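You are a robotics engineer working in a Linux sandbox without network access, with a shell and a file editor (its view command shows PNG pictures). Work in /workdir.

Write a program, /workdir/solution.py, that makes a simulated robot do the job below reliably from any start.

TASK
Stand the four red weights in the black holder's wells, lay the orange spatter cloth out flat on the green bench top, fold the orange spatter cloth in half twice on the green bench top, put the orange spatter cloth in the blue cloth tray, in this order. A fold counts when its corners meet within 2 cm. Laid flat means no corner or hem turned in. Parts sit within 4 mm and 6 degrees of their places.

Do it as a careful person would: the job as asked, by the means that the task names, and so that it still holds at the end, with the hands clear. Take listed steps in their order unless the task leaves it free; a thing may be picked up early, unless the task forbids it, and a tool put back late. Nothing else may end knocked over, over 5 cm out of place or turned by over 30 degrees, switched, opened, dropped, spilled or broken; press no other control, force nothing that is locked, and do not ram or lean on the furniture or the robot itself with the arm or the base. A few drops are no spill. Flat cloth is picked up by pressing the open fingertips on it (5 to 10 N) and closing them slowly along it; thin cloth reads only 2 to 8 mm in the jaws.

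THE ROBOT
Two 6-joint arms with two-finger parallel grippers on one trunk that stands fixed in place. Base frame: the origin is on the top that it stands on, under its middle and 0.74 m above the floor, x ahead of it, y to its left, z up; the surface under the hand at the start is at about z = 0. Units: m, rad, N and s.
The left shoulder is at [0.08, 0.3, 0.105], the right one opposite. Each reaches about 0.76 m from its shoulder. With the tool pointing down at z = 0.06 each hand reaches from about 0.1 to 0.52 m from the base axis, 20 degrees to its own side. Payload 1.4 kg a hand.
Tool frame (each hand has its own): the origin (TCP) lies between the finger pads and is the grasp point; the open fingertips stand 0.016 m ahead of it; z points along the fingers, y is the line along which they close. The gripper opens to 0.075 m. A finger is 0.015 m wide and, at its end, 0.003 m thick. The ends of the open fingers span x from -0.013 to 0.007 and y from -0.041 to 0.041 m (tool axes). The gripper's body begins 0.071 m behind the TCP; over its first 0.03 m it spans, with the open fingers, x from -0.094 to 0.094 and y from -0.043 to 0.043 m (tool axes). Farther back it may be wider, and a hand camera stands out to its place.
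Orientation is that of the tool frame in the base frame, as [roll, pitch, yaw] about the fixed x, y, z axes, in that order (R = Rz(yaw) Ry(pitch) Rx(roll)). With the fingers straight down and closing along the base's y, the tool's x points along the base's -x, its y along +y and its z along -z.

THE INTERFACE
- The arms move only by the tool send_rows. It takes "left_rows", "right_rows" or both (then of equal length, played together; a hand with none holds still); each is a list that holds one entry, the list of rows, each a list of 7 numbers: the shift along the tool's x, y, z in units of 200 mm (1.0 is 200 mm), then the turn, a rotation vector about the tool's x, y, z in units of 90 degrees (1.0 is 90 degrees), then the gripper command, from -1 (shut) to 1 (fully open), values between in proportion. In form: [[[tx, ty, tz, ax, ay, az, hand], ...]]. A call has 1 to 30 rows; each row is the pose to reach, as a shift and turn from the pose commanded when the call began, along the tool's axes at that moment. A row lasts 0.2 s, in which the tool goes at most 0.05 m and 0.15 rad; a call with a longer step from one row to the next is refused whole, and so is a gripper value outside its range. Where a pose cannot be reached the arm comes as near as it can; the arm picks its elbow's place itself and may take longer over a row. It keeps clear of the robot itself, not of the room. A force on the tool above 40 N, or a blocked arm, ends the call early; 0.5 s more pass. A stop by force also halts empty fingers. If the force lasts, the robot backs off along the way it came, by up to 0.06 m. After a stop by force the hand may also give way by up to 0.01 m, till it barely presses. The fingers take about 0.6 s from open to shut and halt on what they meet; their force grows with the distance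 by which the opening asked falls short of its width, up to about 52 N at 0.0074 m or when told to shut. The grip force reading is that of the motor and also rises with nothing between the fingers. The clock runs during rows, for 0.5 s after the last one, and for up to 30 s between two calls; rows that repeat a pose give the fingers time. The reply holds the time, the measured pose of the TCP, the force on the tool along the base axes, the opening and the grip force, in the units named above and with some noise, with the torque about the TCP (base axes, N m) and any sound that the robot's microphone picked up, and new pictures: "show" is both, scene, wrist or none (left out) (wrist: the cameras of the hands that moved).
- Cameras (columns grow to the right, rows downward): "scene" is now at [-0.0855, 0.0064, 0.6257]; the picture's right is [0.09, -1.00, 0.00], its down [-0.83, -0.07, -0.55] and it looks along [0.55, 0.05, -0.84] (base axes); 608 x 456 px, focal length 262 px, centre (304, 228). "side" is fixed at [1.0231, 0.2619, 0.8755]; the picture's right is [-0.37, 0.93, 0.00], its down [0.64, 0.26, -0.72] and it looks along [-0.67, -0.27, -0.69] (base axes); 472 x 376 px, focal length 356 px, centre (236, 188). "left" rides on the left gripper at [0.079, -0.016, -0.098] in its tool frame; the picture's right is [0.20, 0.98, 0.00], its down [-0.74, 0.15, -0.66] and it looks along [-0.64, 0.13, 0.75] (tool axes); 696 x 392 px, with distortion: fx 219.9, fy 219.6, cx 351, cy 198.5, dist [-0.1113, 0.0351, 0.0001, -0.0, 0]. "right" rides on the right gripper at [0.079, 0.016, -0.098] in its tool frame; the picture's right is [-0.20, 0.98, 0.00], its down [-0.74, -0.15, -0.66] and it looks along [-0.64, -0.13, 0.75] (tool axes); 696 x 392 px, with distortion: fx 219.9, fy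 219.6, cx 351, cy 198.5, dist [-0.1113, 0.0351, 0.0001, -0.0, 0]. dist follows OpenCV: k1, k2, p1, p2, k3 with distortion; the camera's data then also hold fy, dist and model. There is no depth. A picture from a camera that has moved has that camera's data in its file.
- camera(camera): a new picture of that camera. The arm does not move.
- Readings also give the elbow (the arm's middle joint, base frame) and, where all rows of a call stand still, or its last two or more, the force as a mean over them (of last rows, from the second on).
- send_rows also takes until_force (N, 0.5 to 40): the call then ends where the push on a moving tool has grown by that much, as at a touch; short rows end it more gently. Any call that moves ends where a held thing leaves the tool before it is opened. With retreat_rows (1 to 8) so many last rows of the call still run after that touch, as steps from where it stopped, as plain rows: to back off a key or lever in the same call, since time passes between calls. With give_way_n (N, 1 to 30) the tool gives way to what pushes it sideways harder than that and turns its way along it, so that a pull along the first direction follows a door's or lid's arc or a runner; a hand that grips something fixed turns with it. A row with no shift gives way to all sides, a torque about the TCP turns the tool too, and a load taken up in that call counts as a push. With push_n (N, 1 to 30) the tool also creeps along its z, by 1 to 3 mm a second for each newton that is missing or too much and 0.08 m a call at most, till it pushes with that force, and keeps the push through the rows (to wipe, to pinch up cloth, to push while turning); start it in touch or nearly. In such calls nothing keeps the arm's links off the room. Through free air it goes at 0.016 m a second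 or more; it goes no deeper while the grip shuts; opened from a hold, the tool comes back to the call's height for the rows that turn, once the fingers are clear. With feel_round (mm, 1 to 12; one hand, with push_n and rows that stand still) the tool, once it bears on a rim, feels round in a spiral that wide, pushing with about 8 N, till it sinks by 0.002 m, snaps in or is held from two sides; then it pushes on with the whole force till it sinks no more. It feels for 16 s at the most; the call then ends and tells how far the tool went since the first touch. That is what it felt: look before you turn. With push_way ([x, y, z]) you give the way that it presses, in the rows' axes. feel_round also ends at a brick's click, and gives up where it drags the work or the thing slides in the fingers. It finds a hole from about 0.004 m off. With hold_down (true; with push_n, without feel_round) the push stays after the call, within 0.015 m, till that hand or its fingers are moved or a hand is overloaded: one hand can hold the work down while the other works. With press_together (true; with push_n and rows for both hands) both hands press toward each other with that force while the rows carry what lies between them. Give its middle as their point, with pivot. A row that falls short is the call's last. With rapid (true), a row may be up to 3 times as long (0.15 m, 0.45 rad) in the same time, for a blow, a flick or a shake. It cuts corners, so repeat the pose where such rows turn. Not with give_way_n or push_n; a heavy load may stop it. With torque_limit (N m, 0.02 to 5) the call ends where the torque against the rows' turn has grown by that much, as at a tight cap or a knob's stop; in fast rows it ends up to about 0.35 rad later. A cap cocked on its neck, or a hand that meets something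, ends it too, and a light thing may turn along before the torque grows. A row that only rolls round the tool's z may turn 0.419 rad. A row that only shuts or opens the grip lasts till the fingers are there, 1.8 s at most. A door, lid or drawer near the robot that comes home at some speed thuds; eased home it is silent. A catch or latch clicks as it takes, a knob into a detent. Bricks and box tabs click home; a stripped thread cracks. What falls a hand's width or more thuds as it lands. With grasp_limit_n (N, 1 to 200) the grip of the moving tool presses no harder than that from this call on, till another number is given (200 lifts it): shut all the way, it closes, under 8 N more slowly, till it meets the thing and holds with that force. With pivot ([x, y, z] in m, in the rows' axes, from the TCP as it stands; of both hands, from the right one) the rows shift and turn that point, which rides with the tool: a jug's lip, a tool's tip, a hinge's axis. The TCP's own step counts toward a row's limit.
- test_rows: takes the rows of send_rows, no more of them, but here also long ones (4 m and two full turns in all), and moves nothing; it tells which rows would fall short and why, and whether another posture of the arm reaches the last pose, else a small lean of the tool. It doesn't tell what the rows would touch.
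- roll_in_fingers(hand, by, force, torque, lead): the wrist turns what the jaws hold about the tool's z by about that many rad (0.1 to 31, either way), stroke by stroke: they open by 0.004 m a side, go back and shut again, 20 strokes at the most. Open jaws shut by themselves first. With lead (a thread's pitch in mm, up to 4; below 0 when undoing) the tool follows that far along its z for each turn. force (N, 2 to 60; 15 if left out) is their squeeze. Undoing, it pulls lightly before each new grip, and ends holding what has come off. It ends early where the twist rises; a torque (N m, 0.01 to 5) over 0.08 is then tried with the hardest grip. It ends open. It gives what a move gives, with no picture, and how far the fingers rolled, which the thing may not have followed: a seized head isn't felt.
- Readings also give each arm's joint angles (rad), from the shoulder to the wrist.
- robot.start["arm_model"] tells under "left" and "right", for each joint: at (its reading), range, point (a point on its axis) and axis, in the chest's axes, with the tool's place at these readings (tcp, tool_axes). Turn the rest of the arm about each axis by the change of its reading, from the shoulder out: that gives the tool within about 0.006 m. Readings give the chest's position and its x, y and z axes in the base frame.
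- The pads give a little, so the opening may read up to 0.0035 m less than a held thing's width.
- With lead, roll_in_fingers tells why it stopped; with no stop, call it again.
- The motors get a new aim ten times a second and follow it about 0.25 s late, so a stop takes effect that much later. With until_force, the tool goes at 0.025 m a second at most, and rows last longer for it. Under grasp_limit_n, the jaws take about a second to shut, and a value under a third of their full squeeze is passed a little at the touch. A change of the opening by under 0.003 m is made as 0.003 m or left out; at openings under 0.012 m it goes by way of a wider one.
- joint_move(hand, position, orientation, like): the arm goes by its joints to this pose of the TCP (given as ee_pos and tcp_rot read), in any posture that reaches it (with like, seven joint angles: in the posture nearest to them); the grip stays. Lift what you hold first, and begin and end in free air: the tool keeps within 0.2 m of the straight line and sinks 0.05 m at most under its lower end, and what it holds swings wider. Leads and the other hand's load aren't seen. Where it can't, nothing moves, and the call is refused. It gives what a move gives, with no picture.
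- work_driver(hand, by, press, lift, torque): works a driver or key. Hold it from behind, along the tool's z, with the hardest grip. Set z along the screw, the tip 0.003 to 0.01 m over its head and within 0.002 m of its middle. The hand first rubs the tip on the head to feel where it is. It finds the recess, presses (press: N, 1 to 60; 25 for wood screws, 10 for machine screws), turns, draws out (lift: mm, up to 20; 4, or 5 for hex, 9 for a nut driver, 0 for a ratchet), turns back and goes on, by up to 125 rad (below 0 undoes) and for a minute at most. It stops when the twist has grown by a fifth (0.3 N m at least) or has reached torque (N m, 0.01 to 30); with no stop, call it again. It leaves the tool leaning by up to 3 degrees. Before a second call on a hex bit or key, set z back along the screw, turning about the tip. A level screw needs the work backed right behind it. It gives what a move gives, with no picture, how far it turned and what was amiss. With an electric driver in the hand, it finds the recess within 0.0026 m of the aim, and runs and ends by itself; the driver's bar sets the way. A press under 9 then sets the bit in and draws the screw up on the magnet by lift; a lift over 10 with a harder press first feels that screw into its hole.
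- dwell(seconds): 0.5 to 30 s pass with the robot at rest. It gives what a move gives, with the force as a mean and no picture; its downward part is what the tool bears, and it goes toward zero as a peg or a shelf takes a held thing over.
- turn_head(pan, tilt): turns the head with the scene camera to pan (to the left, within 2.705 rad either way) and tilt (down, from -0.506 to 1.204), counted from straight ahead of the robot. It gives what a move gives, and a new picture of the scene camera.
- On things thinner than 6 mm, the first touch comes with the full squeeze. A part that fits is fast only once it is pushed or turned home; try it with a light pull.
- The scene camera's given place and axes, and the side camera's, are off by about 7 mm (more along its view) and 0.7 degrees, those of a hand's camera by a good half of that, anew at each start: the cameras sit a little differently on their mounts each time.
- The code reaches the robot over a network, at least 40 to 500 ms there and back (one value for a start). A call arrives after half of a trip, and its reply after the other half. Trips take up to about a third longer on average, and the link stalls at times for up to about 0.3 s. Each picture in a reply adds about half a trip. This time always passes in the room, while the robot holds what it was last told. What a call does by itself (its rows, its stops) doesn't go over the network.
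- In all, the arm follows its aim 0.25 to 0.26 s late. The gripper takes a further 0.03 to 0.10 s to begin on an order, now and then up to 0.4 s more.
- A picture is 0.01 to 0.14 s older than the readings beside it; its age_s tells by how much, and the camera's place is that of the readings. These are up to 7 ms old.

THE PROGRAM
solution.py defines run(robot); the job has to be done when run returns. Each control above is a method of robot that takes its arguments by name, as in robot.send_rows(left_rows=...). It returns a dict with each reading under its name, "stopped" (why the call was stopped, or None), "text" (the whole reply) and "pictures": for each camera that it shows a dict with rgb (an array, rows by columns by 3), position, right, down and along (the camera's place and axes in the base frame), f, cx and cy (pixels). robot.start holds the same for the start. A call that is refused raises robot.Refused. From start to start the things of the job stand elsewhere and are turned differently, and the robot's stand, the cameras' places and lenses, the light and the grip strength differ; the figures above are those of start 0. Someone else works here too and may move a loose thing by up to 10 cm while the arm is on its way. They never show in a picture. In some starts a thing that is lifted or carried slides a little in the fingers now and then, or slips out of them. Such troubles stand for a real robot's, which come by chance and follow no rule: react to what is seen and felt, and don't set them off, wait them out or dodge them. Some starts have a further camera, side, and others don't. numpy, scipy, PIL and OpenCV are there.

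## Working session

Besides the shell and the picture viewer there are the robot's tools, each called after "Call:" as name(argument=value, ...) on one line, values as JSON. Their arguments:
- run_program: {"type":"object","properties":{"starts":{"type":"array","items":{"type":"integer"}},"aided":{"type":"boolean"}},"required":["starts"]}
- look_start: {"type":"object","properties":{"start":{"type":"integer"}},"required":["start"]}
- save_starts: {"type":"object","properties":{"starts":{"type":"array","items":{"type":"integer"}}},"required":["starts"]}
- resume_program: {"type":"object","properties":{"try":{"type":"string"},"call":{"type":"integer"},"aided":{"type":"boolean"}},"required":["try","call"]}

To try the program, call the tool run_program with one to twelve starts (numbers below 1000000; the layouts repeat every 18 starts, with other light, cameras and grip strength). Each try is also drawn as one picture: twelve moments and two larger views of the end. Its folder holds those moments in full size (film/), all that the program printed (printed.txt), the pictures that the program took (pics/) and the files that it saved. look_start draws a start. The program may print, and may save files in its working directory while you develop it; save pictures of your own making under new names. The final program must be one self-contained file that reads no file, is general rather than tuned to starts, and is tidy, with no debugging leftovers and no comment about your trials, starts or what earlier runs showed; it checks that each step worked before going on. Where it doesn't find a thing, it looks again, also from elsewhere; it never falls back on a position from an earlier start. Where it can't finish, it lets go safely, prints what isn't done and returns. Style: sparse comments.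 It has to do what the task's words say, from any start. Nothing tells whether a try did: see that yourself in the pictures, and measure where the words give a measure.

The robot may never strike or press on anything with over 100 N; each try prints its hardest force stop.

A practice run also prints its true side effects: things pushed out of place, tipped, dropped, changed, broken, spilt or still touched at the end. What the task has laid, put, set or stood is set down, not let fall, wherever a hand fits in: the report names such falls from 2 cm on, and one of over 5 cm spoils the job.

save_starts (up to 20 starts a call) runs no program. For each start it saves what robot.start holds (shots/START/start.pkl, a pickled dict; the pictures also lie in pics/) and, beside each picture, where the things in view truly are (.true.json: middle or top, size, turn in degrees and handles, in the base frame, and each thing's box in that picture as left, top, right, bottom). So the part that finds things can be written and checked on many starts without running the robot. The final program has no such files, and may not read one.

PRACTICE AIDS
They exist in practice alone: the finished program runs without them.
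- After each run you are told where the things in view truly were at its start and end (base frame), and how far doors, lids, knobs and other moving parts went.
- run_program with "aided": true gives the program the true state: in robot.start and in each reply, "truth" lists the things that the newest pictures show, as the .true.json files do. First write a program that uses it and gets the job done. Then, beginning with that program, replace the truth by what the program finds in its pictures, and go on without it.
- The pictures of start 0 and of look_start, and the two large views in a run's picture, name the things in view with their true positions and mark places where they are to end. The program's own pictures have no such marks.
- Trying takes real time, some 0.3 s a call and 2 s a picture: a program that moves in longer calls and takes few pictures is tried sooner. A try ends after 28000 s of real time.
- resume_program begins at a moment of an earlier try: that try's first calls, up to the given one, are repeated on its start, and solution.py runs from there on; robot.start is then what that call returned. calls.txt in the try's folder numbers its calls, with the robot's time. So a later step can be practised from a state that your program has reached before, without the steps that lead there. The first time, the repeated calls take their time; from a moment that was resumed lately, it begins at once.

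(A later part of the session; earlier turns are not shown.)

View /workdir/view/a.png

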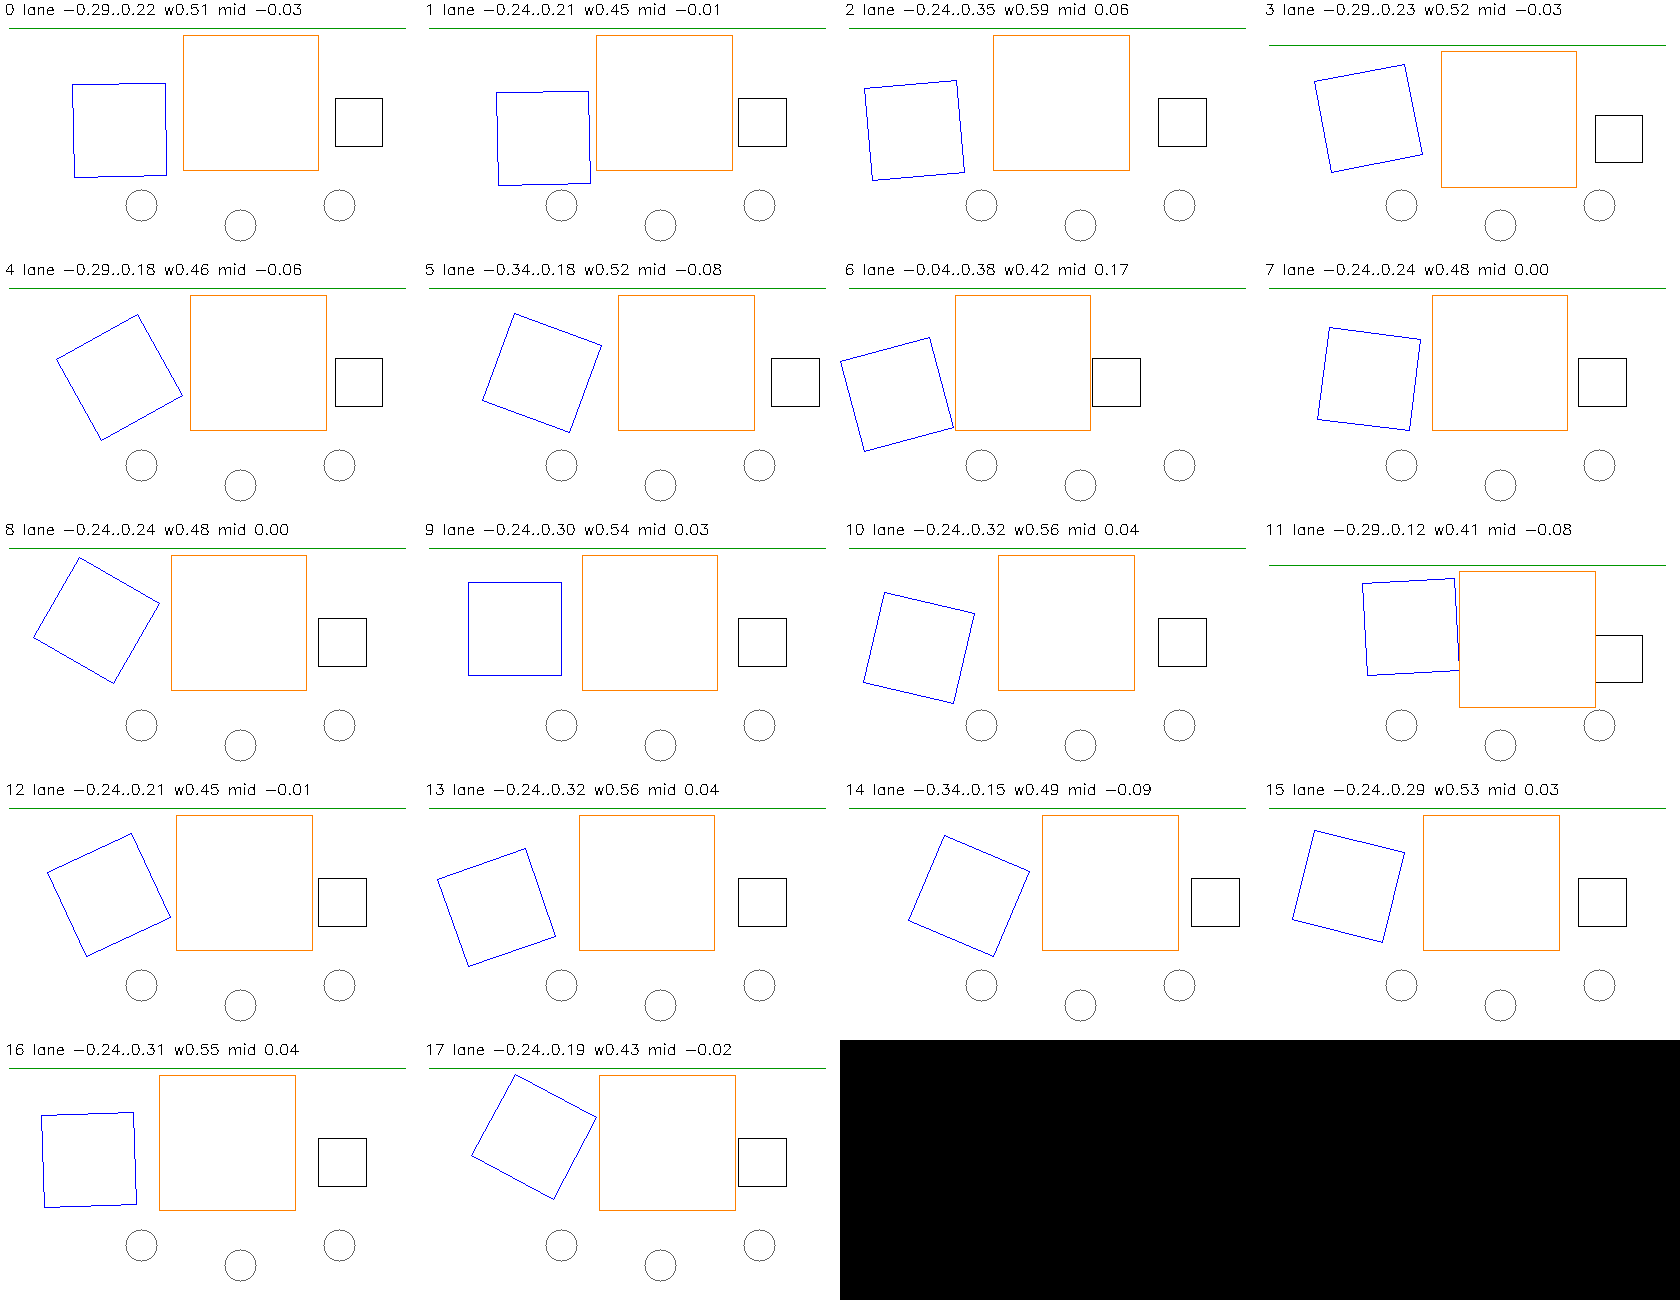

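```bash
cd /workdir/dev; cat e_x1.py; grep -v "fit " ../runs/041_start140/dbg.txt | cut -c1-230 | head -120; cat t_smoke.py; python3 - <<'E'
import pickle
s=pickle.load(open('/workdir/shots/0/start.pkl','rb'))
print(s['arm_model']['left']['range'])
E
```

```text
_po2 = Hands.press_on
def _stepwise(self, grips, jaw, press, tries):
    fold = _caller(('fold_once', 'fold_again'))
    if fold: jaw = OPEN
    r = _po2(self, grips, jaw, press, tries)
    if fold:
        rig = self.rig
        snap(rig, 'pressedhand', ('left', 'right'))
        for j in (.071, .067, .063, .059, .055, .05, .045, .035, .025, .015):
            rig.move({a: [Step(jaw=j)] for a in grips}); snap(rig, 'step')
            dbg('   STEP', [(a.name, a.width, a.pose[0].round(4).tolist()) for a in grips])
    return r
Hands.press_on = _stepwise
def _grip_done(self, r, arms, jaws, force):
    snap(self, 'shut')
after(Rig, 'grip', _grip_done)
def _stop(self, *a): raise Unfinished('enough')
Cloth.line_up = _stop; Cloth.spread = _stop
[109 0]    true resumed [[0.153, -0.295, 0.001], [0.566, -0.291, 0.001], [0.574, 0.116, 0.006], [0.164, 0.115, 0.001]]
[110 0]    TRUE [[0.153, -0.295, 0.001], [0.566, -0.291, 0.001], [0.574, 0.116, 0.006], [0.164, 0.115, 0.001]] 0.98 gaps [407 410 410 413 571 588]
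[110 0]    SHEET c [ 0.362  -0.0901] yaw -0.01 d [0.4158 0.4143] w [0.4098 0.4092] flaw 0.0056 area 1.001
[110 0] > shift [. [ 0.36   -0.0881] 0 0.02] 
[110 0] < shift False
[112 285]    DRIFT [-0.0126 -0.0073] cloth only [-0.017  -0.0077] hand [0.3613 0.0935 0.0666]
[112 285]    TURNED 2 1
[112 285]    TURNED 3 4
[112 285]    DRIFT [-0.0069  0.0066] cloth only [-0.0135  0.0068] hand [ 0.3542 -0.2736  0.0642]
[112 285]    TURNED 0 4
[112 285]    TURNED 1 8
[112 285] > fold_once [. .] 
[112 285] > strip_place [] 
[112 285] < strip_place [[ 0.335  -0.0881] 0]
[112 285]    PINCH left [0.3786 0.1019] facing 1 head -1.58 z [ 0.  0. -1.] [0.457 0.435 0.196 0.215]
[112 285]    PINCH right [ 0.3638 -0.2814] facing 1 head 1.56 z [ 0.  0. -1.] [0.211 0.202 0.45  0.444]
[116 293]    PRESSED left miss [0.5 0.3] aim shift [0.7 0.3]
[116 293]    PRESSED right miss [ 1.5 -0.1] aim shift [ 0.7 -0.6]
[117 293]    true pressed [[0.153, -0.295, 0.002], [0.565, -0.292, 0.001], [0.574, 0.116, 0.006], [0.164, 0.115, 0.001]] 0.98
[119 293]    true pressedhand [[0.153, -0.295, 0.002], [0.565, -0.292, 0.001], [0.574, 0.116, 0.006], [0.164, 0.115, 0.001]] 0.98
[121 294]    true step [[0.153, -0.295, 0.001], [0.563, -0.293, 0.001], [0.573, 0.118, 0.006], [0.164, 0.115, 0.001]] 0.98
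[121 294]    STEP [('left', 0.0706, [0.3768, 0.1007, 0.0196]), ('right', 0.0706, [0.3612, -0.2801, 0.0187])]
[123 296]    true step [[0.154, -0.295, 0.001], [0.56, -0.294, 0.001], [0.571, 0.119, 0.006], [0.165, 0.115, 0.001]] 0.97
[123 296]    STEP [('left', 0.0672, [0.3757, 0.1016, 0.0195]), ('right', 0.0646, [0.3596, -0.2803, 0.0184])]
[125 298]    true step [[0.155, -0.296, 0.001], [0.559, -0.295, 0.001], [0.569, 0.119, 0.006], [0.166, 0.116, 0.001]] 0.97
[125 298]    STEP [('left', 0.0633, [0.3753, 0.1019, 0.0193]), ('right', 0.0621, [0.3591, -0.2806, 0.0184])]
[127 300]    true step [[0.156, -0.297, 0.001], [0.556, -0.295, 0.001], [0.567, 0.12, 0.005], [0.168, 0.116, 0.001]] 0.96
[127 300]    STEP [('left', 0.0593, [0.3751, 0.1026, 0.0193]), ('right', 0.0575, [0.3591, -0.2807, 0.0185])]
[129 302]    true step [[0.158, -0.297, 0.001], [0.554, -0.296, 0.001], [0.565, 0.12, 0.005], [0.17, 0.117, 0.001]] 0.95
[129 302]    STEP [('left', 0.0527, [0.3745, 0.1033, 0.0191]), ('right', 0.0536, [0.3588, -0.2805, 0.0183])]
[131 304]    true step [[0.16, -0.297, 0.001], [0.552, -0.295, 0.001], [0.562, 0.121, 0.005], [0.172, 0.117, 0.001]] 0.94
[131 304]    STEP [('left', 0.0478, [0.3743, 0.1038, 0.0193]), ('right', 0.0483, [0.3589, -0.2815, 0.0183])]
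[133 306]    true step [[0.163, -0.297, 0.001], [0.549, -0.295, 0.001], [0.56, 0.12, 0.005], [0.174, 0.117, 0.001]] 0.93
[133 306]    STEP [('left', 0.0439, [0.3742, 0.1042, 0.0192]), ('right', 0.0453, [0.3594, -0.2817, 0.0183])]
[135 308]    true step [[0.168, -0.296, 0.001], [0.543, -0.296, 0.001], [0.554, 0.119, 0.005], [0.179, 0.118, 0.001]] 0.91
[135 308]    STEP [('left', 0.0329, [0.3743, 0.1044, 0.019]), ('right', 0.035, [0.3594, -0.282, 0.0183])]
[137 310]    true step [[0.173, -0.295, 0.001], [0.539, -0.296, 0.001], [0.55, 0.12, 0.005], [0.184, 0.119, 0.001]] 0.89
[137 310]    STEP [('left', 0.023, [0.3745, 0.1052, 0.0189]), ('right', 0.0253, [0.3596, -0.2821, 0.0181])]
[139 311]    true step [[0.179, -0.295, 0.001], [0.534, -0.296, 0.001], [0.545, 0.12, 0.005], [0.189, 0.119, 0.001]] 0.87
[139 311]    STEP [('left', 0.0136, [0.3745, 0.1053, 0.0189]), ('right', 0.0154, [0.3599, -0.2822, 0.0182])]
[141 314]    true shut [[0.183, -0.296, 0.001], [0.532, -0.295, 0.001], [0.54, 0.121, 0.005], [0.193, 0.118, 0.001]] 0.85
[143 315]    true shut [[0.183, -0.296, 0.001], [0.532, -0.295, 0.001], [0.54, 0.121, 0.005], [0.193, 0.118, 0.001]] 0.85
[144 316]    held [('left', 0.0025), ('right', 0.0025)]
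[145 316]    true pinched [[0.184, -0.297, 0.001], [0.532, -0.295, 0.001], [0.54, 0.12, 0.005], [0.194, 0.117, 0.001]] 0.84
[146 320]    held [('left', 0.0025), ('right', 0.0025)]
[147 320]    true hanging [[0.411, -0.294, 0.071], [0.421, -0.289, 0.076], [0.426, 0.117, 0.081], [0.424, 0.107, 0.077]] 0.12
[147 320] > lay_fold [0.3937 [ 0.335  -0.0878] 0] 
[148 324]    held [('left', 0.0025), ('right', 0.0025)]
[149 330]    held [('left', 0.0025), ('right', 0.0025)]
[153 340]    TRUE [[0.426, -0.29, 0.001], [0.424, -0.284, 0.003], [0.415, 0.13, 0.006], [0.415, 0.122, 0.001]] 0.51 gaps [  7   9 406 412 414 420]
[153 340]    SHEET c [ 0.3174 -0.0834] yaw 0.03 d [0.2092 0.2083] w [0.4169 0.4181] flaw 0.0047 area 0.512
[153 340] > fold_again [. left 0.3] 
[154 346]    DRIFT [-0.0076  0.0093] cloth only [-0.0074  0.0076] hand [ 0.2322 -0.086   0.0855]
[156 355]    DRIFT [-0.0113 -0.0129] cloth only [-0.0104 -0.0171] hand [ 0.314  -0.0829  0.0831]
[158 359]    PINCH right [ 0.2394 -0.0951] facing 1 head 0.03 z [ 0.5644  0.0159 -0.8253] [0.27  0.264 0.286 0.279]
[158 359]    PINCH left [ 0.4151 -0.0681] facing -1 head 0.03 z [ 0.2954  0.0083 -0.9553] [0.222 0.216 0.198 0.19 ]
[162 367]    PRESSED right miss [-0.2 -0.7] aim shift [0. 0.]
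[162 367]    PRESSED left miss [ 0.9 -0.1] aim shift [-2.2  0.6]
[163 367]    true pressed [[0.426, -0.291, 0.001], [0.423, -0.285, 0.003], [0.418, 0.128, 0.005], [0.417, 0.121, 0.001]] 0.5
[165 367]    true pressedhand [[0.426, -0.291, 0.001], [0.423, -0.285, 0.003], [0.418, 0.128, 0.005], [0.417, 0.121, 0.001]] 0.5
[167 369]    true step [[0.425, -0.29, 0.001], [0.423, -0.284, 0.003], [0.421, 0.125, 0.006], [0.419, 0.118, 0.001]] 0.49
[167 369]    STEP [('right', 0.0713, [0.2374, -0.0936, 0.019]), ('left', 0.0711, [0.4163, -0.0678, 0.0281])]
[169 371]    true step [[0.426, -0.288, 0.001], [0.424, -0.282, 0.003], [0.423, 0.123, 0.006], [0.421, 0.116, 0.001]] 0.49
[169 371]    STEP [('right', 0.0674, [0.2383, -0.0935, 0.0191]), ('left', 0.0672, [0.4165, -0.0677, 0.0279])]
[171 372]    true step [[0.427, -0.286, 0.001], [0.425, -0.28, 0.003], [0.424, 0.121, 0.006], [0.422, 0.114, 0.001]] 0.49
[171 372]    STEP [('right', 0.0635, [0.2387, -0.0932, 0.019]), ('left', 0.0633, [0.4175, -0.0672, 0.0279])]
[173 378]    true step [[0.425, -0.284, 0.001], [0.423, -0.278, 0.003], [0.424, 0.119, 0.006], [0.422, 0.113, 0.001]] 0.48
[173 378]    STEP [('right', 0.0591, [0.2399, -0.0924, 0.0191]), ('left', 0.0593, [0.4172, -0.0677, 0.0278])]
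[175 380]    true step [[0.426, -0.283, 0.001], [0.424, -0.277, 0.003], [0.426, 0.117, 0.006], [0.424, 0.11, 0.001]] 0.47
[175 380]    STEP [('right', 0.0552, [0.2397, -0.0925, 0.0191]), ('left', 0.0552, [0.4177, -0.0675, 0.028])]
[177 382]    true step [[0.426, -0.281, 0.001], [0.424, -0.275, 0.003], [0.427, 0.114, 0.005], [0.425, 0.108, 0.001]] 0.47
[177 382]    STEP [('right', 0.0485, [0.2402, -0.0933, 0.0188]), ('left', 0.0485, [0.4174, -0.0677, 0.0278])]
[179 384]    true step [[0.427, -0.277, 0.001], [0.425, -0.272, 0.003], [0.427, 0.112, 0.005], [0.425, 0.105, 0.001]] 0.47
[179 384]    STEP [('right', 0.043, [0.2408, -0.0933, 0.019]), ('left', 0.0428, [0.4172, -0.0681, 0.028])]
[181 386]    true step [[0.427, -0.272, 0.001], [0.425, -0.266, 0.003], [0.428, 0.106, 0.005], [0.426, 0.1, 0.001]] 0.45
[181 386]    STEP [('right', 0.0338, [0.241, -0.0931, 0.019]), ('left', 0.0334, [0.4173, -0.0682, 0.028])]
[183 387]    true step [[0.426, -0.268, 0.001], [0.424, -0.262, 0.003], [0.428, 0.102, 0.005], [0.426, 0.095, 0.001]] 0.44
[183 387]    STEP [('right', 0.0235, [0.2412, -0.0928, 0.0189]), ('left', 0.0239, [0.4173, -0.0682, 0.028])]
[185 389]    true step [[0.425, -0.264, 0.001], [0.424, -0.258, 0.003], [0.429, 0.096, 0.005], [0.427, 0.089, 0.001]] 0.43
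[185 389]    STEP [('right', 0.0143, [0.2415, -0.0922, 0.019]), ('left', 0.0138, [0.4177, -0.0678, 0.0281])]
[187 391]    true shut [[0.432, -0.255, 0.001], [0.43, -0.247, 0.003], [0.432, 0.091, 0.006], [0.429, 0.085, 0.001]] 0.42
[189 392]    true shut [[0.432, -0.255, 0.001], [0.43, -0.247, 0.003], [0.432, 0.091, 0.005], [0.429, 0.085, 0.001]] 0.42
[190 394]    held [('right', 0.0032), ('left', 0.0046)]
[191 394]    true pinched [[0.435, -0.251, 0.001], [0.433, -0.243, 0.003], [0.419, 0.09, 0.006], [0.417, 0.084, 0.001]] 0.42
[192 399]    held [('left', 0.0046), ('right', 0.0032)]
[193 399]    true hanging [[0.474, 0.122, 0.055], [0.483, 0.12, 0.078], [0.47, 0.137, 0.08], [0.48, 0.119, 0.082]] 0.07
[193 399] > lay_fold [0.1858 [0.45   0.0194] 0] 
[194 403]    held [('left', 0.0046), ('right', 0.0032)]
[195 408]    held [('left', 0.0046), ('right', 0.0035)]
[199 418]    TRUE [[0.544, 0.132, 0.001], [0.525, 0.138, 0.002], [0.513, 0.147, 0.001], [0.511, 0.142, 0.003]] 0.26 gaps [ 6 15 15 20 34 35]
[199 418]    SHEET c [0.4422 0.032 ] yaw 0.06 d [0.2062 0.2125] w [0.2209 0.1998] flaw 0.0150 area 0.259
[199 418] Traceback (most recent call last):
  File "solution.py", line 1783, in g
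    f(robot)
    ~^^^^^^^
  File "solution.py", line 1940, in _resumed_run
    cloth.put_away(); print('Done.')
    ~~~~~~~~~~~~~~^^
  File "solution.py", line 1329, in put_away
    self.advance(patch, sheet)
    ~~~~~~~~~~~~^^^^^^^^^^^^^^
  File "solution.py", line 1826, in h
    f(self, *a, **k); return g(self, *a, **k)
                             ~^^^^^^^^^^^^^^^
  File "solution.py", line 1371, in advance
    self.spread(patch)
    ~~~~~~~~~~~^^^^^^^
  File "solution.py", line 1958, in _stop
    def _stop(self, *a): raise Unfinished('enough')
                         ^^^^^^^^^^^^^^^^^^^^^^^^^^
<run_path>.Unfinished: enough

[199 418] real 420
from off import *
from t_kite import states
import re,time
def fake(L,i):
    rig=L.rig; e=L.log[i]
    for a in rig.arms:
        for k in('error','lens_place','lens_turn'): setattr(a,k,e['arms'][a.name][k])
        a.adrift=False
    worst=[0]
    oc=Arm.command
    def call(name,**kw):
        for a in rig.arms: a.q=a.goal_q; a.width=.002
        rig.views={a:v for a in rig.arms if a.name+'_rows' in kw}
        return {'stopped':None}
    rig.call=call; v=L.view(i,'scene'); rig.look=lambda arm=None:v
    b=Bench(rig); b.holder,b.tray=L.holder,L.tray; b.edge=[x['extra']['edge'] for x in L.log if 'extra' in x][0]; b.holder_arm,b.tray_arm=rig.right,rig.left; b.view=v
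    for a in rig.arms: a.obstacles=b.obstacles
    return rig,b,Cloth(rig,b),v
MISS=[]
oc=Arm.command
def cmd(s,p,R,press):
    r=oc(s,p,R,press); m=norm(s.goal[0]-p)
    if m>.004: MISS.append((s.name,np.round(p,2).tolist(),round(m,3)))
    return r
Arm.command=cmd
op=Hands.pinch
def pinch(s,grips,*a,**k):
    for arm,(p,R) in grips.items(): print('   pinch',arm.name,p.round(3),'head %.0f lean %.0f twist %.0f elbow %.2f'%(np.degrees(bearing(-R[:,0])),np.degrees(np.arccos(-R[2,2])),np.degrees(wrap(s.twist[arm])),arm.solve(s.touching(p,R),R)[0][2]))
    return op(s,grips,*a,**k)
Hands.pinch=pinch
if __name__=='__main__':
  seen=set()
  for d,L,i in states('037*','apex'):
    if d in seen: continue
    seen.add(d); rig,b,c,v=fake(L,i); print(d[-11:],c.place); t=time.time()
    for a in rig.arms: c.hands.twist[a]=0; c.hands.roll[a]=0.; a.jaw=0
    c.hands.stretch=lambda *a:.57
    c.hands.carry_both([(c.place[0],.34)],c.place[1],.57); MISS.clear()
    try: c.take_apex(.56); c.hands.carry_both([(.34,.42)],c.place[1],.36); c.lay_out(.36)
    except Stopped as e: print('  ',e)
    print('   miss',MISS[:3],len(MISS),'%.1fs'%(time.time()-t))
[[-2.58309, 3.01942], [-1.53589, 2.05949], [0.0, 0.0], [0.03491, 3.05433], [-1.53589, 1.53589], [0.03491, 3.10669], [-2.05949, 2.05949]]
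```

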